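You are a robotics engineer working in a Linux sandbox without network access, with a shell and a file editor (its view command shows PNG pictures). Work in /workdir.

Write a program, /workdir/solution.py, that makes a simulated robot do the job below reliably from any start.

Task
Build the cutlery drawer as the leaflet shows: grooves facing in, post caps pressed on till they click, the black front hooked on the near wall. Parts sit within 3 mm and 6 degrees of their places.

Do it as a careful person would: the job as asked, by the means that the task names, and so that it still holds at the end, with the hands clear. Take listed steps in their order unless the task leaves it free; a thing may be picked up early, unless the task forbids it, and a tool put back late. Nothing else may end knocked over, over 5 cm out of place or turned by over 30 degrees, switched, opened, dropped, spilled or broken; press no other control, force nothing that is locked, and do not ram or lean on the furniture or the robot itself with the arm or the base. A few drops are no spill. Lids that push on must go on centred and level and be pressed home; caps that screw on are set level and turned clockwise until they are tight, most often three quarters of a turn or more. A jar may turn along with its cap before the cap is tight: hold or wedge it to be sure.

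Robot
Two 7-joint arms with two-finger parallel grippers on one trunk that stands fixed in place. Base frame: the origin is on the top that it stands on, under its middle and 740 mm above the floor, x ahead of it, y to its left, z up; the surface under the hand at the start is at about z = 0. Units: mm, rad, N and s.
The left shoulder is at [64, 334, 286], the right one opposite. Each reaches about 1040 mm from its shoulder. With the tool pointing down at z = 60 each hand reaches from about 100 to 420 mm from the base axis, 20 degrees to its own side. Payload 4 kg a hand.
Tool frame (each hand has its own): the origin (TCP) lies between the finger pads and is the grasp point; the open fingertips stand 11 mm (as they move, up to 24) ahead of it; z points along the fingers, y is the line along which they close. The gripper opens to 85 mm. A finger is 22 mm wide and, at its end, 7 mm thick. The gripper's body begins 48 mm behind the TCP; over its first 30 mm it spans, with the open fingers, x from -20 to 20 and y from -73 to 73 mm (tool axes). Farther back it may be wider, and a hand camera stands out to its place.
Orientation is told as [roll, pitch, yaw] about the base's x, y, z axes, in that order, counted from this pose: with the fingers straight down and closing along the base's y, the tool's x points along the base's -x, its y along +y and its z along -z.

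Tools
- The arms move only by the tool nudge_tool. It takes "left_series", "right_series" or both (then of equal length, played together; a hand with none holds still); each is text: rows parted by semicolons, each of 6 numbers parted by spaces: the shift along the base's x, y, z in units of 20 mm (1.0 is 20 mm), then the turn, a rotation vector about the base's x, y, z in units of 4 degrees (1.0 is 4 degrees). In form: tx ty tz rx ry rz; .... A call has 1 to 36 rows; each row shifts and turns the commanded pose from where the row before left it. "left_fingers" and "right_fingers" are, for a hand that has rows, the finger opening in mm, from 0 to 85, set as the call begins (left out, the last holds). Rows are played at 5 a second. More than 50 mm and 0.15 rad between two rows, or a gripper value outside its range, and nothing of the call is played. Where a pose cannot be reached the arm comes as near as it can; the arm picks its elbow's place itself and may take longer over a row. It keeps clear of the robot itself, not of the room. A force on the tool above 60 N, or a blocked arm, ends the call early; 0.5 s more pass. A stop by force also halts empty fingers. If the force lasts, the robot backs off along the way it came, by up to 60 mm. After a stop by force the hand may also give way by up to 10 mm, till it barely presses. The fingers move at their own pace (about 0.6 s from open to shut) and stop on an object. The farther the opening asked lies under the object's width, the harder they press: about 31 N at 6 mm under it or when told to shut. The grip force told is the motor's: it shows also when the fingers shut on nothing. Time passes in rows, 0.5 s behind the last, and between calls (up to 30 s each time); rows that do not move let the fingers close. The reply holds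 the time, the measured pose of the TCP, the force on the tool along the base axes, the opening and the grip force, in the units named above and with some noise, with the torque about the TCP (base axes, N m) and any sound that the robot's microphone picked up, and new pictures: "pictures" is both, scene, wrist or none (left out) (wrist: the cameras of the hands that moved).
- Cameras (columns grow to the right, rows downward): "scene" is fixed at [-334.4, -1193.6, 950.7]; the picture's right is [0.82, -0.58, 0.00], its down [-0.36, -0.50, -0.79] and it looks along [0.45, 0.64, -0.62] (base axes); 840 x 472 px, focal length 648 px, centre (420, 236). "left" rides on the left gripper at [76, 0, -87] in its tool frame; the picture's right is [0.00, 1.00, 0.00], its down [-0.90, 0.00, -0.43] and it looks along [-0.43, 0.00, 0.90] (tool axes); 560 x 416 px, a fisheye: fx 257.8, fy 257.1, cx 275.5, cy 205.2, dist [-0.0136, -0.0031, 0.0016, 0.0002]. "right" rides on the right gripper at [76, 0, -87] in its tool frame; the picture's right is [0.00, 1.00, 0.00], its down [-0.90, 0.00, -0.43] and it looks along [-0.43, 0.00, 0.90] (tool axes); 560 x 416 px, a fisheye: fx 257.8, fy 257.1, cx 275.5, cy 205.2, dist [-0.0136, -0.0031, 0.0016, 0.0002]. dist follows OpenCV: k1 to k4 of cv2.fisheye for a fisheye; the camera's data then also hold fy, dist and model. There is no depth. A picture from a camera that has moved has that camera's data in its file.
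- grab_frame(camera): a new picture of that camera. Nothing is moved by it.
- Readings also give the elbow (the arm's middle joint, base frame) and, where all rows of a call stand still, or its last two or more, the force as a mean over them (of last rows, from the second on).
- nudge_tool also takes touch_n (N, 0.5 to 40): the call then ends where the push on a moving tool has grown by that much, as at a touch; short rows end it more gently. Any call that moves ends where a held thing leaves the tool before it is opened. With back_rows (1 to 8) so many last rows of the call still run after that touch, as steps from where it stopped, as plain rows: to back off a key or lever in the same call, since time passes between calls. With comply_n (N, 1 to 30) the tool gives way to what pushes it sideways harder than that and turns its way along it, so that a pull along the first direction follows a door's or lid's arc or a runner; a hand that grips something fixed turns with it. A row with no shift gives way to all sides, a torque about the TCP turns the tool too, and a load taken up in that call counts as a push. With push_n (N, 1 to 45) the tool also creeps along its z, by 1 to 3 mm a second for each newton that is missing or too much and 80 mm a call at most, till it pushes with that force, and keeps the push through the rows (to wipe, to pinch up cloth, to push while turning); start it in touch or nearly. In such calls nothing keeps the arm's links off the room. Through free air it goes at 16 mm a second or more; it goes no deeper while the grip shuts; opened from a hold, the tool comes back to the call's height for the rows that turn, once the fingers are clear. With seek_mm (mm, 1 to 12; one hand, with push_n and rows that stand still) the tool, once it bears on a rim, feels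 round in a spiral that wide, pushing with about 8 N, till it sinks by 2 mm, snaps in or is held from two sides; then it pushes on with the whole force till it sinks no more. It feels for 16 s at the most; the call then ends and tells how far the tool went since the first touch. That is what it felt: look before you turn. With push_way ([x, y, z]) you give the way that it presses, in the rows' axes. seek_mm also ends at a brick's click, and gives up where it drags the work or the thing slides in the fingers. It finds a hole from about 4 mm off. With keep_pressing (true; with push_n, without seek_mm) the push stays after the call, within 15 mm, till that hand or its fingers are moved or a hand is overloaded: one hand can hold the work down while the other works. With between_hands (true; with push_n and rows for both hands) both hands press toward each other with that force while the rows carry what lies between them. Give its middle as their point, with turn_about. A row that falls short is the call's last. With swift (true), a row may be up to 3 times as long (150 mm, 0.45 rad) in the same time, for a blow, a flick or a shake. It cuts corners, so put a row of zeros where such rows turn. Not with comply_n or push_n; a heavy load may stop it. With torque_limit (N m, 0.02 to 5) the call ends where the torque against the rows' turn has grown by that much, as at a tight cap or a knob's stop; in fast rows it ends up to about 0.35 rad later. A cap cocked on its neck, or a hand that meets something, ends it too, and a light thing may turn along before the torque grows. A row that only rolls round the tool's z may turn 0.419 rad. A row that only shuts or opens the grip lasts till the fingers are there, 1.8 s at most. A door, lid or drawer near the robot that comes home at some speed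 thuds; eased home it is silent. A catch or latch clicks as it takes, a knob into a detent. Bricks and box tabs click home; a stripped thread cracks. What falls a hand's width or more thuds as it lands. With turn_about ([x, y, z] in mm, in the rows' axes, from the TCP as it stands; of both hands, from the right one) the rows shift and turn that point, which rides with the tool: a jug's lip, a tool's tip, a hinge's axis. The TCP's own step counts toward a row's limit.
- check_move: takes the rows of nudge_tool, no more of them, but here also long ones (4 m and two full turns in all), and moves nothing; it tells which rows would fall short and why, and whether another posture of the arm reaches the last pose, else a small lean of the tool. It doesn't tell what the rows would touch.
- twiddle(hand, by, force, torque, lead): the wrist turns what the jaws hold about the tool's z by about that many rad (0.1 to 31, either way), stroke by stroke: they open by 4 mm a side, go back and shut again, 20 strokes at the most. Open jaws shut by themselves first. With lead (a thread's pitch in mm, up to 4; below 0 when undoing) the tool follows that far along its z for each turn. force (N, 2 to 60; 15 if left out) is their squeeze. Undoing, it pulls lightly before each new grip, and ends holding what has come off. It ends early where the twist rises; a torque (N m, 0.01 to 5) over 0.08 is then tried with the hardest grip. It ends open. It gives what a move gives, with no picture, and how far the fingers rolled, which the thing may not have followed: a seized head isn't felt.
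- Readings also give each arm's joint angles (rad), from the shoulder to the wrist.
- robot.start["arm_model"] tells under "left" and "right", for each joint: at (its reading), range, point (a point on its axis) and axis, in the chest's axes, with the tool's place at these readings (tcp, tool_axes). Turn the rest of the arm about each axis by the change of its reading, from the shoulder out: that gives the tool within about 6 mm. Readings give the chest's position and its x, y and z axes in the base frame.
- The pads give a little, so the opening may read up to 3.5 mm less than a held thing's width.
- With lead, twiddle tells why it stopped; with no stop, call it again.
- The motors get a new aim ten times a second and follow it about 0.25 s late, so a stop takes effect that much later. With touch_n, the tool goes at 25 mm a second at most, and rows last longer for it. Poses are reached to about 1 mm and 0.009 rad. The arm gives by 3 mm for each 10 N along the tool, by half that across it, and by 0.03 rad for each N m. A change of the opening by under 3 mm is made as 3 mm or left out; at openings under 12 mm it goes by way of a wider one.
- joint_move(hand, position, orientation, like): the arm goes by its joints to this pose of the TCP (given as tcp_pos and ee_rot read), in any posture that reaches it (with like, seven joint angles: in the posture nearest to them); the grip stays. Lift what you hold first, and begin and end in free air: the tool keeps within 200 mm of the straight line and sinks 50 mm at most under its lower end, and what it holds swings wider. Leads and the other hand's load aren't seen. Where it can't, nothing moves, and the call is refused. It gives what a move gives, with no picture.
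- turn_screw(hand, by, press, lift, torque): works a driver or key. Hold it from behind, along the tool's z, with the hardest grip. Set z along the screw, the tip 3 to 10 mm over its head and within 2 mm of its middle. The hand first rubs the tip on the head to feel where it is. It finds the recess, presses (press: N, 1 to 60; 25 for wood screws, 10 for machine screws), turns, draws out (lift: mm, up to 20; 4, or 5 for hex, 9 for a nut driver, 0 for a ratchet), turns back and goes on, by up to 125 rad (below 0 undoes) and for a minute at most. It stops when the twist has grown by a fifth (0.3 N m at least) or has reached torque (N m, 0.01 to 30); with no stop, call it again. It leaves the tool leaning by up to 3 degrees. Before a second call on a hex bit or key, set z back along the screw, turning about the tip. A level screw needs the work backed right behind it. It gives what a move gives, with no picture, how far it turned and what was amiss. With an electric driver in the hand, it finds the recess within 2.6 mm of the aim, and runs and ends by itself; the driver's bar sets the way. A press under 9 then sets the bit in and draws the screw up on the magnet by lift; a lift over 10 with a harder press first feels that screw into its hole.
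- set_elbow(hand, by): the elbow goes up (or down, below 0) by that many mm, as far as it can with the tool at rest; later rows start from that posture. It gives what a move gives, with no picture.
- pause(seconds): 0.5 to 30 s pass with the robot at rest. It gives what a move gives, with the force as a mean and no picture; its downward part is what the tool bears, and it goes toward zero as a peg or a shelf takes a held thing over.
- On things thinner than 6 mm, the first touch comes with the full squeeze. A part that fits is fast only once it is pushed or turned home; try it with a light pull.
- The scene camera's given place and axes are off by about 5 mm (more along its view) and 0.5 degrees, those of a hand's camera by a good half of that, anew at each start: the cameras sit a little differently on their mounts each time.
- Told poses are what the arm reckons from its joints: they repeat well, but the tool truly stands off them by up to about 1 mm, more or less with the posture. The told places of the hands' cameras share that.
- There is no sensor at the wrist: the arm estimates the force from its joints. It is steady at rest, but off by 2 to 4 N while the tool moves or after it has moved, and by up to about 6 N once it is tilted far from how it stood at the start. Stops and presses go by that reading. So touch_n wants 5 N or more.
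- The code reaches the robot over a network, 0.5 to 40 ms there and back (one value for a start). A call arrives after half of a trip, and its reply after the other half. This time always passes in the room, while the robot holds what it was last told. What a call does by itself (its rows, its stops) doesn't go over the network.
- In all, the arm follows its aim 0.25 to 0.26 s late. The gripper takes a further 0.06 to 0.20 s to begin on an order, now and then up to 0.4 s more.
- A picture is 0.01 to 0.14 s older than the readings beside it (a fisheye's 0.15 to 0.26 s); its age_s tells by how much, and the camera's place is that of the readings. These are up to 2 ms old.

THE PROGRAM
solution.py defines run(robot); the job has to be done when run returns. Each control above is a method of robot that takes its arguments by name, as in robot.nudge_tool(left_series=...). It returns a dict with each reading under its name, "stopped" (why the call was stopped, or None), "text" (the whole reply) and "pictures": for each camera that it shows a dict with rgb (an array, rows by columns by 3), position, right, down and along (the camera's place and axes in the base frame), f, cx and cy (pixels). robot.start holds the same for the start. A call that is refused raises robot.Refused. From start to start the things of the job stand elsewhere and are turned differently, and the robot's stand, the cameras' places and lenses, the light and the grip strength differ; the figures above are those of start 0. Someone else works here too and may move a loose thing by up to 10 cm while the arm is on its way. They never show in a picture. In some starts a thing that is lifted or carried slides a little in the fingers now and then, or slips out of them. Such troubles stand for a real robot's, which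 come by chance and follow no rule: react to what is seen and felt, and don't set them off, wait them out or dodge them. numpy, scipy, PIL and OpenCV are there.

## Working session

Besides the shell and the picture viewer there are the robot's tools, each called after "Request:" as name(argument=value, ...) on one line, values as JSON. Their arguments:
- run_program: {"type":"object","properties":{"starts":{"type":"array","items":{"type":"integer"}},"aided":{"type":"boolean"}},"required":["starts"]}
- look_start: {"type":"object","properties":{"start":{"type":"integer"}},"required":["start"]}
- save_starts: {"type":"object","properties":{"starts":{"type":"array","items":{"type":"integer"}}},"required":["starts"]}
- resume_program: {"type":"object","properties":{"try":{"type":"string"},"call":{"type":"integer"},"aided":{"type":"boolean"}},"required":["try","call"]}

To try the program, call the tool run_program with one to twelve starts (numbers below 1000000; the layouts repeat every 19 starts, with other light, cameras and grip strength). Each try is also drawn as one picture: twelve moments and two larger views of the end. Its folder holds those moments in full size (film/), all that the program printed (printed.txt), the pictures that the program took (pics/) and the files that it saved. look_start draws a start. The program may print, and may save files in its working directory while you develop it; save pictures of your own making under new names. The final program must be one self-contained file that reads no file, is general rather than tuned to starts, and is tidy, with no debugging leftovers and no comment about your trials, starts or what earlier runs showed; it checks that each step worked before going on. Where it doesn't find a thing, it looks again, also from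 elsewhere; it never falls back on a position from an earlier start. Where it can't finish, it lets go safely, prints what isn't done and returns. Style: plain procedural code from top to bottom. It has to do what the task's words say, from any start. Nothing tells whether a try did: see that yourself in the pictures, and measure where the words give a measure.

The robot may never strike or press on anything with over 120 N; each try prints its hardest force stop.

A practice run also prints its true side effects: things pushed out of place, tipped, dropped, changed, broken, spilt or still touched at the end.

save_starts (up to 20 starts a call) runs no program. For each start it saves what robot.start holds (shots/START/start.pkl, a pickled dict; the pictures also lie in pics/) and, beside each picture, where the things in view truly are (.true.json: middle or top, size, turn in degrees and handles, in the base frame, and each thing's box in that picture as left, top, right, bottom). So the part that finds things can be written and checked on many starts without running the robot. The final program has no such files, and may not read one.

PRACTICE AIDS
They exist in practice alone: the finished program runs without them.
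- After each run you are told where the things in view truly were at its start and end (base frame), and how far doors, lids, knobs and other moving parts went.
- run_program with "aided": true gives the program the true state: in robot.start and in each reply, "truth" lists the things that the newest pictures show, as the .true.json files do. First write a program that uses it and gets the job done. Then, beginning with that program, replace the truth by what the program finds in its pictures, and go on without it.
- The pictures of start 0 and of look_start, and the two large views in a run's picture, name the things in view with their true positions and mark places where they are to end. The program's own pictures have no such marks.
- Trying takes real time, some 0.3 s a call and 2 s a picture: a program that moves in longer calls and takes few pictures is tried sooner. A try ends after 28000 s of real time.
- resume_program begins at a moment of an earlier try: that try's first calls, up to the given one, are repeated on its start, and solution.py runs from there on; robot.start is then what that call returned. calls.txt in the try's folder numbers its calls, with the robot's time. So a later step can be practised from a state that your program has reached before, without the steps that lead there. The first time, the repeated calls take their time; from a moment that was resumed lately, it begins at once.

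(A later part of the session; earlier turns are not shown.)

```bash
cd /workdir && cat mk.sh && wc -l src/* dev/* && cat src/50_steps.py
```

```text
#!/bin/bash
cd /workdir; cat src/[1-9]*.py dev/rec.py "$@" > solution.py; python -m pyflakes solution.py 2>/dev/null || python -m py_compile solution.py
  178 src/10_shapes.py
  168 src/20_vision.py
  156 src/30_search.py
  216 src/40_arms.py
  453 src/50_steps.py
   57 dev/cal0.py
    1 dev/cal3.npy
   55 dev/ds.py
   10 dev/ed.py
    3 dev/lg.sh
    9 dev/mounts.pkl
   39 dev/rec.py
   49 dev/vw.py
   22 dev/x1.py
   25 dev/x2.py
   24 dev/x3.py
   37 dev/x4.py
   20 dev/x5.py
   69 dev/xlib.py
 1591 total


# ---------------------------------------------------------------- getting to know the bench

def viewpoint(hand, point, height, yaws):
    """The easiest pose that has the hand's camera over the point, or as near to that as the arm can."""
    points, outward = hand_points(85), unit(point[:2] - cell.shoulder[hand][:2])
    for shift in (0, 30, -30, 60, -60, 100, -100, 150, -150, 200, -200):
        tools = [pose(*(point[:2] + shift * outward), height, rz=yaw) @ pose(-25) @ DOWN for yaw in yaws]
        costs = [easy(hand, tool, points) + 0.1 * abs(wrap(heading(tool) - heading(cell.aim[hand]))) for tool in tools]
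        if np.isfinite(min(costs)):
            return tools[int(np.argmin(costs))]
    raise Trouble("the %s hand cannot look there" % hand)


def nearest_hand(point):
    return min(HANDS, key=lambda hand: np.linalg.norm(point[:2] - cell.shoulder[hand][:2]))


def look_over(hand, point, height, yaws=np.arange(8) * np.pi / 4):
    travel(hand, viewpoint(hand, point, height, yaws), fingers=85)
    return look(hand)


def find_drawer():
    """Finds the drawer's bottom from high up and returns the views taken."""
    views = []
    for x, y in ((365, 250), (365, 480), (520, 200)):
        for hand in HANDS[::-1]:
            cell.parked = dict.fromkeys(HANDS, True)
            views.append(look_over(hand, np.array([x, y * np.sign(cell.shoulder[hand][1])]), 400, [0]))
        cell.parked = dict.fromkeys(HANDS, False)
        score, drawer = max((spot_drawer(view) for view in views[-2:]), key=lambda find: find[0])
        if score > 0.55:
            cell.drawer = drawer
            return views
    raise Trouble("the drawer's bottom was not found")


def calibrate(hand, views):
    """Finds how the hand's camera truly sits, and its white, from views of the drawer's bottom."""
    def arrange(values):
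        for view in views:
            view.camera = view.told @ pose(*values[:6])
        return [(view, BOTTOM, cell.drawer @ pose(*values[6:9], rz=values[9]), ()) for view in near]

    near = [view for view in views if np.linalg.norm(view.tool[:2, 3] - cell.drawer[:2, 3]) < 600]
    values, _, found = settle(arrange, np.zeros(10), (3, 3, 4, 0.007, 0.007, 0.007, 8, 8, 1, 0.05), (8, 5, 3, 2, 1.5))
    if found.mean() < 0.5:
        raise Trouble("the %s camera does not make out the drawer's bottom" % hand)
    cell.mount[hand], cell.drawer = pose(*values[:6]), arrange(values)[0][2]
    plate = apply(cell.drawer, box_points([(-70, 70, -110, 110, FLOOR, FLOOR)], 10))
    cell.white[hand] = np.median([np.median(sample(view.rgb, project(view, plate[visible(view, plate)])), 0)
                                  for view in near if visible(view, plate).sum() > 100], 0)


def survey():
    """Looks over the drawer and round it with both hands, and takes stock of the loose parts."""
    views = find_drawer()
    spots = apply(cell.drawer, [(0, -440, 0), (-110, -290, 0), (-180, -80, 0), (-180, 90, 0), (-90, 325, 0), (50, 325, 0)])
    for hand in HANDS[::-1]:
        for point in spots:
            if nearest_hand(point) == hand and point[1] < cell.drawer[1, 3]:
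                views.append(look_over(hand, point, 240, [0]))
        for yaw, height in ((np.pi / 2, 215), (0, 130), (-np.pi / 2, 215)):
            views.append(look_over(hand, cell.drawer[:3, 3], height, [heading(cell.drawer) + yaw]))
        for point in spots:
            if nearest_hand(point) == hand and point[1] >= cell.drawer[1, 3]:
                views.append(look_over(hand, point, 240, [0]))
        calibrate(hand, [view for view in views if view.hand == hand])
    cell.leaflets = leaflet_edge(views)
    take_stock(views, [form for form, _ in SEATS], cell.drawer @ pose(-100, -40), (620, 1300))


# ---------------------------------------------------------------- choosing a grip

SEATS = [  # the leaflet's steps in order, in the drawer's frame
    (LONG_WALL, pose(90, 0, FLOOR, rz=np.pi / 2)), (LONG_WALL, pose(-90, 0, FLOOR, rz=-np.pi / 2)),
    (SHORT_WALL, pose(0, 130, FLOOR, rz=np.pi)), (SHORT_WALL, pose(0, -130, FLOOR)),
    (LONG_DIVIDER, pose(0, 0, FLOOR, rz=np.pi / 2)),
    *[(CROSS_DIVIDER, pose(0, y, FLOOR)) for y in GROOVES],
    (BIN, pose(-44, 32, FLOOR)), (BIN, pose(44, -32, FLOOR)),
    *[(CAP, pose(x, y, RIM)) for x, y in POSTS],
    (FRONT, pose(-110, 0, 7, rz=-np.pi / 2))]


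def handling(depth, spare, offsets, tilt, turns, rims):
    return SimpleNamespace(depth=depth, spare=spare, offsets=offsets, tilt=tilt, turns=turns, rims=rims)


# For each form: how far down the fingertips take it and how much wider they open; where along it they may
# take it (towards the camera, best first) and at what tilt the camera has its ends or grooves in view;
# in how many turns it fits its seat; and the heights of its foot at which it has something to enter.
HANDLING = {
    LONG_WALL: handling(26, 18, (0, 12, -12), 0, 1, (RIM,)),
    SHORT_WALL: handling(24, 18, (-6, -14, 8), 0, 1, (RIM,)),
    LONG_DIVIDER: handling(24, 20, (0, 12, -12), 0, 2, (RIM,)),
    CROSS_DIVIDER: handling(22, 20, (17, -17), 9, 2, (RIM,)),
    BIN: handling(12, 16, (0, 15, -15), 0, 2, (RIM, 54)),
    CAP: handling(12, 16, (0,), 0, 12, (80,)),
    FRONT: handling(12, 20, (0, 15, -15, 30, -30), 0, 1, (21,))}
TILTS = (0, 5, -5, 9, -9, 16, -16, 24, -24, 32, -32)


def viewing_height(form):
    """How far above its grip the hand has all of a part in view."""
    return 65 + form.size[0] / 6


def grips(form):
    """Tool poses in the part's frame, each with a cost."""
    way, width = HANDLING[form], form.size[1]
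    turns = np.arange(0, 360, 15 if form is CAP else 180) * DEG
    for (rank, offset), turn, tilt in itertools.product(enumerate(way.offsets), turns, TILTS):
        tips = pose(rz=turn) @ pose(offset, 0, form.size[2] - way.depth + 11 * abs(np.sin(tilt * DEG)), ry=tilt * DEG)
        yield 1.2 * np.sqrt(rank) + abs(tilt - way.tilt) / 8, tips @ DOWN @ pose(z=-finger_lead(width))


def bumps(tool, points, things):
    """Whether the points of a hand that comes straight down to this pose meet one of the things."""
    points = apply(tool, points)
    points = points[points[:, 2] < 95]
    return any(inside(form.boxes if form is not CAP else np.array([[-12, 12, -12, 12, 0, 15]]),
                      apply(np.linalg.inv(at), points), 1.5).any()
               for form, at in things if np.linalg.norm(at[:2, 3] - tool[:2, 3]) < 330)


def plan_grip(part, seat):
    """The hand, the grip and the turn of the seat that are easiest both at the part and at the seat."""
    form, way = part.form, HANDLING[part.form]
    wide, plans = hand_points(form.size[1] + way.spare), []
    hull = wide[::7]
    seats = [seat @ pose(rz=2 * np.pi * k / way.turns) for k in range(way.turns)]
    for hand, (cost, grip) in itertools.product(HANDS, grips(form)):
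        cost += easy(hand, part.at @ grip, hull) + 0.3 * cell.parked[hand]
        cost += 0.1 * abs(wrap(heading(part.at @ grip) - heading(cell.aim[hand])))
        if np.isfinite(cost):
            for turned in seats:
                tool = cell.drawer @ turned @ grip
                twist = abs(posture(hand, tool)[3] - posture(hand, part.at @ grip)[3])
                plans.append((cost + easy(hand, tool, hull) + 0.08 * twist, hand, grip, turned))
    for cost, hand, grip, turned in sorted(plans, key=lambda plan: plan[0]):
        ends = (part.at @ grip, scenery(part)), (cell.drawer @ turned @ grip, assembly(cell.drawer))
        if np.isfinite(cost) and all(np.isfinite(easy(hand, raised(tool, up), wide)) and not bumps(raised(tool, up), wide, things)
                                     for tool, things in ends for up in (0, 25, viewing_height(form))):
            return hand, grip, turned
    raise Trouble("no grip takes the %s to its place" % form.name)


# ---------------------------------------------------------------- picking up

def search_again(part):
    """Looks round where a part was last seen, and takes stock there anew."""
    centre = part.at[:3, 3]
    views = [look_over(nearest_hand(centre), centre + shift, 230) for shift in ((0, 45, 0), (0, -45, 0))]
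    cell.loose = [other for other in cell.loose if np.linalg.norm(other.at[:2, 3] - centre[:2]) > 60]
    take_stock(views, missing(), pose(*centre[:2]), (560, 560))


def missing():
    """The forms of the parts that are neither built in nor in stock."""
    forms = [form for form, _ in SEATS[len(cell.built):]]
    for part in cell.loose:
        forms.remove(part.form)
    return forms


def pick_up(form, seat):
    """Takes a part of this form and lifts it. Returns the load: what is held, how, and where it is to go."""
    way, width = HANDLING[form], form.size[1]
    for _ in range(8):
        parts = [part for part in cell.loose if part.form is form]
        if not parts:
            raise Trouble("no %s was found" % form.name)
        part = min(parts, key=lambda part: np.linalg.norm(part.at[:2, 3] - (cell.drawer @ seat)[:2, 3]))
        hand, grip, turned = plan_grip(part, seat)
        above = raised(part.at @ grip, viewing_height(form))
        travel(hand, above, fingers=max(45, width + way.spare))
        if not find_near(part, look(hand)):
            search_again(part)
            continue
        trace("pre", form.name, hand, np.round(unpose(part.at), 2), np.round(unpose(between(DOWN, grip)), 2))
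        chosen, grip, turned = plan_grip(part, seat)
        change = unpose(between(above, raised(part.at @ grip, viewing_height(form))))
        if chosen != hand or np.linalg.norm(change[:3]) > 15 or np.linalg.norm(change[3:]) > 0.2:
            continue
        tool = part.at @ grip
        ready = [raised(tool, 60), raised(tool, way.depth + 4)]
        play(hand, steps(cell.aim[hand], ready[0], 25) + steps(*ready, 25), width + way.spare)
        anchor(hand)
        if glide(hand, tool, 5, touch_n=7):
            raise Trouble("the fingers met something on their way to the %s" % form.name)
        play(hand, [tool] * 3, max(0, width - 8))
        miss = unpose(between(tool, measured(hand))) * (1, 0, 1, 0, 1, 0)  # the jaws centre it sideways
        cell.load = SimpleNamespace(hand=hand, form=form, held=np.linalg.inv(grip @ pose(*miss)), seat=turned,
                                    drawer=cell.drawer, origin=measured(hand))
        cell.loose.remove(part)
        carry(cell.load, steps(tool, raised(tool, 20), 7) + steps(raised(tool, 20), raised(tool, 100), 27))
        return cell.load
    raise Trouble("the %s could not be taken" % form.name)


def holds(load):
    return abs(opening(load.hand) - load.form.size[1]) < 3.6


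def carry(load, poses, **options):
    """Moves the hand that has a load, and checks that it still has it."""
    stopped = play(load.hand, poses, **options)
    if not holds(load):
        raise Trouble("the %s is not in the fingers" % load.form.name)
    return stopped


def tool_for(load, local):
    """The tool's pose that gives the load this pose in the drawer's frame."""
    return load.drawer @ local @ np.linalg.inv(load.held)


def bring(load, local, length=5.0, **options):
    return carry(load, steps(cell.aim[load.hand], tool_for(load, local), length), **options)


def foot(load):
    """The height of the load's foot."""
    return between(load.drawer, measured(load.hand) @ load.held)[2, 3]


# ---------------------------------------------------------------- measuring over the drawer

def sight_drawer(view, others):
    """The drawer's pose as this view sees it, and where the built boards stand within their play."""
    def placed(values):
        drawer, shifts = cell.drawer @ pose(*values[:6]), values[6:].reshape(-1, 2)
        return [(BOTTOM, drawer)] + [(form, drawer @ seat @ pose(*shift)) for (form, seat), shift in zip(cell.built, shifts)]

    def arrange(values):
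        things = placed(values)
        return [(view, form, at, [other for other in things + others if other[1] is not at])
                for form, at in things if form in BOARDS + [BOTTOM]]

    spread = [2, 2, 1.5, 0.002, 0.002, 0.008] + [play * (form in BOARDS) for form, _ in cell.built for play in (0.8, 0.4)]
    values, _, found = settle(arrange, np.zeros(len(spread)), spread, (8, 5, 3, 2, 1.5))
    trace("drawer", np.round(values[:3], 1), np.round(values[3:6] / DEG, 2), len(found), round(found.mean(), 2), np.round(values[6:14], 1))
    if found.mean() < 0.4:
        raise Trouble("the drawer is not clearly seen")
    return placed(values)


def first_step(view, at, edges):
    """How far along a board's x from the points of one of its cross edges its top face first ends."""
    points, outward = edges[:, 0], (edges[0, 2] + edges[0, 3]) * (1, 1, 0)
    scale = np.linalg.norm(np.diff(project(view, apply(at, [points[0], points[0] + outward])), axis=0))
    shifts = np.arange(-120, 121) / 4 / scale
    colours = sample(view.rgb, project(view, apply(at, points[:, None] + shifts[:, None] * outward)))
    contrast = colour_steps(colours.mean(0)[None])[1][0]
    capped = np.minimum(contrast, 2.5)
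    peaks = (contrast[12:-1] >= contrast[11:-2]) & (contrast[12:-1] > contrast[13:])
    merit = peaks * (capped[12:-1] - np.maximum.accumulate(capped)[:-13])
    best = 12 + merit.argmax()
    best += contrast[best:best + 14].argmax() if contrast[best:best + 14].max() > 3 * contrast[best] else 0
    return shifts[best] * outward[0]


def cross_edges(load):
    """The edges across a held board's top: the one under the camera and the one behind the fingers."""
    edges = load.form.edges
    edges = edges[(edges[:, 0, 2] == load.form.size[2]) & (edges[:, 1, 1] != 0)]
    eye, grip = apply(np.linalg.inv(load.held), [CAMERA, (0, 0, 0)])[:, 0]
    x, faces_eye = edges[:, 0, 0], (edges[:, 2, 0] + edges[:, 3, 0]) * (eye - edges[:, 0, 0]) > 0
    behind = (grip - x) * np.sign(eye - grip)
    costs = np.abs(x - eye) + 20 * faces_eye, np.where(faces_eye | (behind < 40), np.inf, behind)
    return [edges[x == x[cost.argmin()]] for cost in costs]


def sight_load(load, view):
    """Measures how the load sits in the fingers."""
    form, spread = load.form, (3, 1, 2, 0.002, 0.04 if load.form is BIN else 0.004, 0.008)
    if form in BOARDS:
        edges = form.edges[(form.edges[:, 0, 2] == form.size[2]) & (form.edges[:, 1, 0] != 0)]
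        form, spread = replace(form, edges=edges[np.abs(edges[:, 0, 1]) == form.size[1] / 2]), (0, 1, 0, 0, 0, 0.008)
    values, _, found = settle(lambda v: [(view, form, view.tool @ pose(*v) @ load.held, ())],
                              np.zeros(6), spread, (6, 4, 3, 2) if form.name != BIN.name else (14, 8, 4, 2))
    load.held = pose(*values) @ load.held
    shift = 0
    if load.form in BOARDS:
        shift = first_step(view, view.tool @ load.held, cross_edges(load)[0])
        load.held = load.held @ pose(shift)
    trace("held", np.round(values[:3], 2), np.round(values[3:] / DEG, 2), len(found), round(found.mean(), 2), "shift", shift * np.sign(load.held[0, 0]))


def sag(load, view):
    """How much lower than reckoned the load's end behind the fingers lies."""
    at = view.tool @ load.held
    if load.form not in BOARDS:
        values = settle(lambda v: [(view, load.form, view.tool @ pose(*v) @ load.held, ())],
                        np.zeros(6), (0.5, 0.5, 0.5, 0, 0.08 * (load.form is BIN), 0), (14, 8, 4, 2))[0]
        return values[4] * load.form.size[0] / 2
    edges = cross_edges(load)[1]
    ray = apply(np.linalg.inv(at), view.camera[:3, 3]) - edges[0, 0]
    shift = first_step(view, at, edges)
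    return shift * ray[2] / (ray[0] - shift)


# ---------------------------------------------------------------- fitting a part

def line_up(load, things):
    """The load's seat; for a divider, moved so that its ends are over the grooves as the walls now stand."""
    if load.form.colour != "brown":
        return load.seat
    walls = [(seat, between(load.drawer, at)) for (form, seat), (_, at) in zip(cell.built, things[1:]) if form.cuts]
    ends = []
    for end in apply(load.seat, np.outer((-0.5, 0.5), load.form.size * (1, 0, 0))):
        seat, at = min(walls, key=lambda wall: abs(apply(np.linalg.inv(wall[0]), end)[1]))
        ends.append(apply(at @ np.linalg.inv(seat), end))
    along = ends[1] - ends[0]
    return pose(*np.mean(ends, 0), rz=np.arctan2(along[1], along[0]))


def level(load, shift):
    """Sets a board that has slid or swung in the fingers down beside its seat, which levels it at a known height."""
    inward = -np.sign(load.seat[:3, 3] @ load.seat[:3, 1]) or 1.0
    beside = at_height(load.seat, RIM) @ pose(0, 11 * inward)
    bring(load, raised(beside, 23) @ pose(shift), 12)
    if not bring(load, raised(beside, -18) @ pose(shift), 4, touch_n=13):
        raise Trouble("the %s did not come to rest on the rim" % load.form.name)
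    rest = between(load.drawer, measured(load.hand) @ load.held)
    rest = pose(*rest[:2, 3], RIM, rz=heading(rest))
    trace("levelled", foot(load) - RIM)
    load.held = between(measured(load.hand), load.drawer @ rest)
    bring(load, raised(rest, 23), 12)


def wiggle(load, start, drop, size):
    """Lets the load feel its way down by so much, swaying along, across and about the vertical."""
    poses = []
    for k in range(1, 31):
        fade, down = size * min(1, (30 - k) / 6), np.interp(k, (0, 24, 30), (0, 0.6 * drop, drop))
        sway = fade * np.array([1.7 * np.sin(1.05 * k), 0.9 * np.sin(1.7 * k), 0.6 * np.sin(0.65 * k)])
        poses.append(tool_for(load, raised(start, -down) @ pose(*sway[:2], rz=sway[2] / max(80, load.form.size[0] / 2))))
    carry(load, poses)


def hover(load):
    """The pose over the seat from which the load is measured; the front keeps clear of the posts."""
    return at_height(load.seat, 95 if load.form in BOARDS else 102) @ pose(0, -3.5 * (load.form is FRONT))


def enter(load):
    """Gets the load's foot past the rims of its seat, and tries again where one end is caught."""
    form, levelled = load.form, load.form not in BOARDS
    for size in (1.0, 1.0, 1.3, 1.6, 1.3, 1.0):
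        view = look(load.hand)
        sight_load(load, view)
        things = sight_drawer(view, [(form, view.tool @ load.held)])
        load.drawer, before, swing = things[0][1], sag(load, view), 0.0
        trace("sag", before)
        if levelled or abs(before) < 3:
            for rim in HANDLING[form].rims:
                entry = at_height(line_up(load, things), rim + 1.5)
                bring(load, raised(entry, 3) @ pose(0, -3.5 * (form is FRONT)), touch_n=12)
                anchor(load.hand)
                bring(load, entry)
                wiggle(load, entry, 10.5, size)
                swing = sag(load, look(load.hand)) - before
                trace("entered", rim, foot(load) - rim, "swing", swing)
                if foot(load) + 0.85 * abs(swing) > rim - 4:
                    break
            else:
                return
            bring(load, raised(entry, 5))
            bring(load, hover(load), 12)
        if form in BOARDS:
            level(load, -np.clip(0.3 * swing, -3.5, 3.5) * np.sign(load.held[0, 0]))
            levelled = True
        bring(load, hover(load), 12)
    raise Trouble("the %s does not go into its place" % form.name)


def push_home(load):
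    """Lowers the load till it rests, and feels on where that is above its seat."""
    for size in (0.8, 1.0, 1.4, 1.0, 1.4):
        stopped = foot(load) > load.seat[2, 3] + 6 and bring(load, raised(load.seat, 4), touch_n=12)
        if not stopped:
            bring(load, raised(load.seat, -3), 2, touch_n=10)
        trace("seated", foot(load) - load.seat[2, 3])
        if foot(load) < load.seat[2, 3] + 3:
            return
        wiggle(load, at_height(load.seat, foot(load)), 6, size)
    raise Trouble("the %s does not go all the way down" % load.form.name)


def press_on(load):
    """Finds the peg with the cap and presses the cap on till it clicks."""
    view = look(load.hand)
    load.drawer = sight_drawer(view, [(CAP, view.tool @ load.held)])[0][1]
    bring(load, at_height(load.seat, 85), touch_n=10)
    anchor(load.hand)
    bring(load, at_height(load.seat, 80.5), 2, touch_n=7)
    for force in (32, 42):
        play(load.hand, [cell.aim[load.hand]] * 5, push_n=force, seek_mm=5, push_way=[0, 0, -1])
        cell.aim[load.hand] = measured(load.hand)
        trace("pressed", foot(load) - RIM, np.round(between(load.drawer @ load.seat, measured(load.hand) @ load.held)[:2, 3], 1))
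        if "snap" in cell.reading["text"] or "click" in cell.reading["text"]:
            return
    raise Trouble("the post cap did not click")


def let_go(load):
    hand, tool = load.hand, measured(load.hand)
    play(hand, [tool] * 3, load.form.size[1] + HANDLING[load.form].spare)
    glide(hand, raised(tool, 40), 14)
    anchor(hand)
    cell.load = None


def seated(hand, form, seat):
    """Looks at a fitted part from the side of it. Returns whether it is in its seat."""
    across = seat[:3, 1] * (-np.sign(seat[:3, 3] @ seat[:3, 1]) or 1.0)
    view = look_over(hand, apply(cell.drawer, seat[:3, 3] + 70 * across), 200, heading(cell.aim[hand]) + np.arange(8) * np.pi / 4)
    things = sight_drawer(view, [(form, cell.drawer @ seat)])
    values, _, found = settle(lambda v: [(view, form, things[0][1] @ seat @ pose(*v), things)],
                              np.zeros(6), (1, 0.7, 3, 0.003, 0.02, 0.005), (6, 4, 3, 2, 1.5))
    trace("built", np.round(values[:3], 1), np.round(values[3:] / DEG, 2), len(found), round(found.mean(), 2))
    return found.mean() > 0.3


def fit_part(form, seat):
    load = pick_up(form, seat)
    travel(load.hand, tool_for(load, hover(load)), apply(load.held, form.edges[::5, 0]))
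    if form is CAP:
        press_on(load)
    else:
        enter(load)
        push_home(load)
    let_go(load)
    if not seated(load.hand, form, load.seat):
        raise Trouble("the %s is not seen in its place" % form.name)
    cell.built.append((form, load.seat))


def run(robot):
    wake(robot)
    cell.built, cell.loose, cell.white, cell.load = [], [], {}, None
    try:
        survey()
        for form, seat in SEATS:
            fit_part(form, seat)
    except Trouble as trouble:
        print("Not done:", trouble)
        return
    for hand in HANDS:
        park(hand)
```

```bash
cd /workdir && cat src/10_shapes.py src/20_vision.py
```

```text
"""Builds the cutlery drawer in the leaflet's order.

Each part is found with the hand cameras, measured again from close by, gripped,
measured in the fingers, eased into its place and then checked there.
Units are mm, rad and N. Poses are 4 x 4 matrices in the robot's base frame.
"""
import itertools
from dataclasses import dataclass, replace
from types import SimpleNamespace

import cv2
import numpy as np
from scipy.ndimage import gaussian_filter1d, minimum_filter1d
from scipy.spatial.transform import Rotation

HANDS = ("left", "right")
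DEG = np.pi / 180
cell = SimpleNamespace()  # what is known of the robot and the things, filled in by run()


class Trouble(Exception):
    """A step did not work out."""


# ---------------------------------------------------------------- poses

def pose(x=0.0, y=0.0, z=0.0, rx=0.0, ry=0.0, rz=0.0):
    """A shift and a rotation vector as a pose."""
    matrix = np.eye(4)
    matrix[:3, :3] = cv2.Rodrigues(np.array([rx, ry, rz], float))[0]
    matrix[:3, 3] = x, y, z
    return matrix


def unpose(matrix):
    return np.r_[matrix[:3, 3], Rotation.from_matrix(matrix[:3, :3]).as_rotvec()]


def between(first, second):
    """The second pose in the axes of the first."""
    return np.linalg.inv(first) @ second


def apply(matrix, points):
    return np.asarray(points, float) @ matrix[:3, :3].T + matrix[:3, 3]


def raised(matrix, by):
    return pose(z=by) @ matrix


def at_height(matrix, z):
    return raised(matrix, z - matrix[2, 3])


def heading(matrix):
    return np.arctan2(matrix[1, 0], matrix[0, 0])


def wrap(angle):
    return (angle + np.pi) % (2 * np.pi) - np.pi


def unit(vectors):
    return vectors / (np.linalg.norm(vectors, axis=-1, keepdims=True) + 1e-12)


DOWN = pose(rx=np.pi)  # fingers down, the camera on the +x side
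HALF_TURN = pose(rz=np.pi)


# ---------------------------------------------------------------- shapes
# A shape is a set of boxes (x0, x1, y0, y1, z0, z1) with points along its edges. A part's
# x runs along it, its grooves or hooks face +y and its origin is the middle of its foot.

@dataclass(eq=False)
class Shape:
    name: str
    colour: str
    size: np.ndarray
    boxes: np.ndarray
    edges: np.ndarray
    cuts: tuple = ()


@dataclass(eq=False)
class Part:
    form: Shape
    at: np.ndarray
    score: float = 0.0


def inside(boxes, points, margin=0.0):
    points = points[:, None]
    return ((points > boxes[:, 0::2] - margin) & (points < boxes[:, 1::2] + margin)).all(2).any(1)


def shape(name, colour, size, boxes, spacing=3.0):
    """Each edge point has a tangent and the normals of the two faces that meet there."""
    boxes, axes, rows = np.array(boxes, float), np.eye(3), []
    for box, along in itertools.product(boxes, range(3)):
        a, b = (along + 1) % 3, (along + 2) % 3
        start, end = box[2 * along:2 * along + 2]
        count = max(3, int((end - start) / spacing))
        for side_a, side_b in itertools.product((0, 1), repeat=2):
            corner = axes[a] * box[2 * a + side_a] + axes[b] * box[2 * b + side_b]
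            for t in np.linspace(start, end, count + 2)[1:-1]:
                rows.append([corner + axes[along] * t, axes[along],
                             axes[a] * (2 * side_a - 1), axes[b] * (2 * side_b - 1)])
    rows = np.array(rows)
    point, first, second = rows[:, 0], 0.2 * rows[:, 2], 0.2 * rows[:, 3]
    covered = inside(boxes, point + first - second) | inside(boxes, point - first + second)
    return Shape(name, colour, np.array(size, float), boxes, rows[~covered])


def spans(length, cuts):
    """The stretches of a board that its 7 mm cuts leave."""
    ends = [-length / 2] + [c + side for c in cuts for side in (-3.5, 3.5)] + [length / 2]
    return list(zip(ends[0::2], ends[1::2]))


def wall_shape(name, length, grooves):
    boxes = [(-length / 2, length / 2, -5, 1, 0, 60)]
    boxes += [(a, b, 1, 5, 0, 60) for a, b in spans(length, grooves)]
    wall = shape(name, "pale", (length, 10, 60), boxes)
    wall.cuts = grooves
    return wall


def divider_shape(name, length, notches, whole, notched):
    boxes = [(-length / 2, length / 2, -3, 3, *whole)]
    boxes += [(a, b, -3, 3, *notched) for a, b in spans(length, notches)]
    return shape(name, "brown", (length, 6, 42), boxes)


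def bin_shape():
    boxes = [(-39.5, 39.5, y, y + 2.2, 0, 56) for y in (-27.5, 25.3)]
    boxes += [(x, x + 2.2, -25.3, 25.3, 0, 56) for x in (-39.5, 37.3)]
    tub = shape("bin", "teal", (79, 55, 56), boxes + [(-37.3, 37.3, -25.3, 25.3, 0, 2)], 2.0)
    tub.edges = tub.edges[(np.abs(tub.edges[:, 0, :2]) < (33, 21)).any(1)]  # its corners are rounded
    return tub


def cap_shape():
    cap = shape("post cap", "black", (24, 24, 15), [(-8.4, 8.4, -8.4, 8.4, 0, 15)])
    angles = np.arange(36) * 10 * DEG
    out = np.c_[np.cos(angles), np.sin(angles), 0 * angles]
    cap.edges = np.array([[12 * o + (0, 0, 15), (-o[1], o[0], 0), o, (0, 0, 1)] for o in out])
    return cap


def bottom_shape():
    boxes = [(-102, 102, -142, 142, 4, FLOOR)]
    post = [(-6, 12, -6, 12), (-12, -5.8, -12, -5.8), (5.8, 12, -12, -6), (-12, -6, 5.8, 12)]
    for (x, y), (x0, x1, y0, y1) in itertools.product(POSTS, post):
        boxes.append((*sorted(x + np.sign(x) * np.array([x0, x1])),
                      *sorted(y + np.sign(y) * np.array([y0, y1])), FLOOR, RIM))
    bottom = shape("drawer bottom", "white", (204, 284, FLOOR), boxes, 4.0)
    bottom.edges = bottom.edges[bottom.edges[:, 0, 2] >= FLOOR]
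    return bottom


RACK, FLOOR, RIM = 4.0, 12.0, 72.0  # heights of the racks' slots, the drawer's floor and its posts
GROOVES = (-64, 0, 64)
POSTS = [(90, 130), (90, -130), (-90, 130), (-90, -130)]
BOTTOM = bottom_shape()
LONG_WALL = wall_shape("long wall", 245, GROOVES)
SHORT_WALL = wall_shape("short wall", 165, (0,))
LONG_DIVIDER = divider_shape("long divider", 257, GROOVES, (0, 21), (21, 42))
CROSS_DIVIDER = divider_shape("cross divider", 177, (0,), (21, 42), (0, 21))
BIN = bin_shape()
CAP = cap_shape()
FRONT = shape("front", "black", (284, 14, 80), [
    (-142, 142, -7, 7, 0, 80),
    (-116, -92, 7, 29, 65, 68), (-116, -92, 26, 29, 51, 65),
    (92, 116, 7, 29, 65, 68), (92, 116, 26, 29, 51, 65)])
BOARDS = [LONG_WALL, SHORT_WALL, LONG_DIVIDER, CROSS_DIVIDER]
FORMS = BOARDS + [BIN, CAP, FRONT]


# ---------------------------------------------------------------- cameras

def project(view, points):
    """Columns and rows of points in a hand camera's fisheye picture."""
    local = (points - view.camera[:3, 3]) @ view.camera[:3, :3]
    off_axis = np.hypot(local[..., 0], local[..., 1])
    angle = np.arctan2(off_axis, local[..., 2])
    scale = angle * np.polyval(view.bend, angle ** 2) / np.maximum(off_axis, 1e-9)
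    return local[..., :2] * scale[..., None] * view.focal + view.centre


def sample(image, pixels):
    """The picture's values at any array of pixels."""
    flat = pixels.reshape(-1, 2).astype(np.float32)
    padded = np.resize(flat, (len(flat) // 1024 + 1, 1024, 2))
    values = cv2.remap(image, padded, None, cv2.INTER_LINEAR, borderMode=cv2.BORDER_REPLICATE)
    return values.reshape(-1, *image.shape[2:])[:len(flat)].reshape(pixels.shape[:-1] + image.shape[2:])


def finger_lead(width):
    """How far the fingertips stand ahead of the TCP at this opening."""
    return np.sqrt(57.0 ** 2 - (width / 2 - 5) ** 2) - 32.7


def hand_outline(width):
    """Boxes in the tool's frame that hide things from its camera."""
    boxes, lead, half = [(-22, 22, -42, 42, -200, -56)], finger_lead(width), width / 2
    for side in (-1, 1):
        boxes.append((-12.5, 12.5, *sorted(side * (half + np.array([-0.3, 12]))), -30, lead + 2))
        boxes.append((-21, 21, *sorted(side * (half + np.array([-0.6, 14]))), -45, lead - 41))
        boxes.append((-21, 21, *sorted(side * np.array([min(half, 5 + half / 2) - 0.6, half + 14])), -110, -38))
        boxes.append((-10, 10, *sorted(side * np.array([half + 10, 90])), -110, lead - 47))
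    return np.array(boxes, float)


def make_view(hand, picture, tool, width):
    told = np.eye(4)
    told[:3] = np.array([picture[key] for key in ("right", "down", "along", "position")]).T
    rgb = np.asarray(picture["rgb"], np.float32)
    return SimpleNamespace(
        hand=hand, rgb=rgb, maps={}, told=told, camera=told @ cell.mount[hand], tool=tool,
        outline=hand_outline(width), focal=np.array([picture["f"], picture["fy"]]),
        centre=np.array([picture["cx"], picture["cy"]]), bend=np.r_[picture["dist"][::-1], 1.0])


TINTS = {  # log(red/green), log(blue/green) and log(green) against the white plate: mean, spread
    "pale": ((0.13, -0.27, 0.0), (0.15, 0.13, 0.35)),
    "brown": ((0.42, -0.33, -1.05), (0.14, 0.20, 0.50)),
    "black": ((-0.02, 0.05, -1.1), (0.08, 0.09, 0.70)),
    "teal": ((-0.62, 0.04, -0.6), (0.24, 0.14, 0.70)),
    "white": ((0.0, -0.02, -0.1), (0.07, 0.09, 0.40))}


def likeness(view, colour):
    """How much each pixel has this colour, 0 to 1."""
    if colour not in view.maps:
        red, green, blue = cv2.split(np.log(cv2.GaussianBlur(view.rgb, (0, 0), 0.7) / cell.white[view.hand] + 0.02))
        mean, spread = TINTS[colour]
        tints = np.dstack([red - green, blue - green, green])
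        view.maps[colour] = np.exp(-0.5 * (((tints - mean) / spread) ** 2).sum(2)).astype(np.float32)
    return view.maps[colour]


def crossed(boxes, frame, eye, points):
    """Whether the line from each point to the eye passes through one of the boxes."""
    back = np.linalg.inv(frame)
    start = apply(back, points)[:, None]
    ray = apply(back, eye) - start + 1e-9
    hull = np.c_[boxes[:, 0::2].min(0), boxes[:, 1::2].max(0)].reshape(1, 6)
    hit = np.ones(len(points), bool)
    for group in (hull, boxes):
        first, second = ((group[:, k::2] - start[hit]) / ray[hit] for k in (0, 1))
        enter = np.maximum(np.minimum(first, second).max(2), 0)
        leave = np.minimum(np.maximum(first, second).min(2), 1)
        hit[hit] = (enter < leave).any(1)
    return hit


def visible(view, points, things=()):
    """Whether points are in the picture, hidden neither by the hand nor by things (shape, pose)."""
    pixels = project(view, points)
    size = np.array(view.rgb.shape[1::-1])
    shown = ((pixels > 5) & (pixels < size - 6)).all(1)
    shown &= np.linalg.norm(pixels - size / 2, axis=1) < size[0] / 2 - 12
    for boxes, frame in [(view.outline, view.tool)] + [(s.boxes, at) for s, at in things]:
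        shown[shown] = ~crossed(boxes, frame, view.camera[:3, 3], points[shown])
    return shown


# ---------------------------------------------------------------- fitting a shape's edges

def edges_in_view(view, form, at, others):
    """The edge points that this view should show."""
    edges = form.edges
    eye = apply(np.linalg.inv(at), view.camera[:3, 3])
    facing = np.einsum("nkj,nj->nk", edges[:, 2:], unit(eye - edges[:, 0]))
    edges = edges[(facing.max(1) > 0.15) & ((facing.min(1) < 0) | (form is not BIN))]
    clear = edges[:, 0] + 0.3 * (edges[:, 2] + edges[:, 3])
    return edges[visible(view, apply(at, clear), [(form, at)] + list(others))]


def colour_steps(colours):
    """For rows of colours a quarter pixel apart: the strength of the step at each, plain and against the grain."""
    slope = 4 * np.linalg.norm(gaussian_filter1d(colours, 2.5, axis=1, order=1), axis=2)
    return slope, slope / (3.0 + 0.03 * gaussian_filter1d(colours.mean(2), 8, axis=1))


def edge_profiles(view, form, at, edges, reach):
    """The steps across each edge point, from the inside out. Bins and caps stand out by their tint alone."""
    pixels = project(view, apply(at, edges[:, 0]))
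    along = unit(project(view, apply(at, edges[:, 0] + edges[:, 1])) - pixels)
    outward = project(view, apply(at, edges[:, 0] + (edges[:, 2] + edges[:, 3]) * (1, 1, 0))) - pixels
    across = along @ np.array([[0, 1], [-1, 0]])
    across *= np.where((across * outward).sum(1) < 0, -1, 1)[:, None]
    steps = np.arange(-4 * reach - 8, 4 * reach + 9) / 4
    grid = pixels[:, None] + steps[:, None] * across[:, None]
    image = likeness(view, form.colour) if form in (BIN, CAP) else view.rgb
    profiles = np.mean([sample(image, grid + k * along[:, None]) for k in (-1.5, -0.5, 0.5, 1.5)], 0)
    if form in (BIN, CAP):
        slope = contrast = np.maximum(-60 * gaussian_filter1d(profiles, 3, axis=1, order=1), 0)
    else:
        slope, contrast = colour_steps(profiles)
    return pixels, across, slope[:, 8:-8], contrast[:, 8:-8]


def find_edges(view, form, at, edges, reach):
    """Where the picture has a step near each edge point, its direction and how sure that is."""
    pixels, across, slope, contrast = edge_profiles(view, form, at, edges, reach)
    steps = np.linspace(-reach, reach, slope.shape[1])
    peaks = (slope[:, 1:-1] >= slope[:, :-2]) & (slope[:, 1:-1] > slope[:, 2:])
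    merit = peaks * (np.sqrt(contrast) * np.exp(-0.5 * (steps / reach) ** 2))[:, 1:-1]
    rows, best = np.arange(len(edges)), merit.argmax(1) + 1
    before, peak, after = (slope[rows, best + k] for k in (-1, 0, 1))
    nudge = np.clip((before - after) / (2 * (before - 2 * peak + after) - 1e-9), -1, 1) / 4
    sure = np.clip(contrast[rows, best] - 0.6, 0, 1) * peaks.any(1)
    return pixels + across * (steps[best] + nudge)[:, None], across, sure


def settle(arrange, guess, spread, reaches):
    """Moves the unknowns till the edges of the (view, shape, pose, others) that arrange gives
    for them lie on the pictures' edges. Spread says how far each may be from its guess.
    Returns them, and each edge point with whether it was found."""
    guess, spread = np.array(guess, float), np.array(spread, float)
    values, free = guess.copy(), np.flatnonzero(spread)
    for reach in reaches:
        marks = []
        for view, form, at, others in arrange(values):
            edges = edges_in_view(view, form, at, others)
            marks.append((edges, *find_edges(view, form, at, edges, reach)))
        sure = np.concatenate([mark[3] for mark in marks])

        def misses(trial):
            return np.concatenate([((project(view, apply(at, edges[:, 0])) - found) * across).sum(1)
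                                   for (view, _, at, _), (edges, found, across, _) in zip(arrange(trial), marks)])

        miss = misses(values)
        slopes = np.array([(misses(values + 0.01 * spread * np.eye(len(values))[k]) - miss) / 0.01 for k in free]).T
        step = np.zeros(len(free))
        for scale in np.geomspace(reach, reach / 5, 8):
            weight = 2 * sure / (1 + ((miss + slopes @ step) / scale) ** 2) ** 2
            weighted = slopes.T * weight
            step = -np.linalg.solve(weighted @ slopes + np.eye(len(free)),
                                    weighted @ miss + (values - guess)[free] / spread[free])
        values[free] += step * spread[free]
    found = (np.abs(misses(values)) < 1.0) & (sure > 0.2)
    return values, np.concatenate([mark[0] for mark in marks]), found
```

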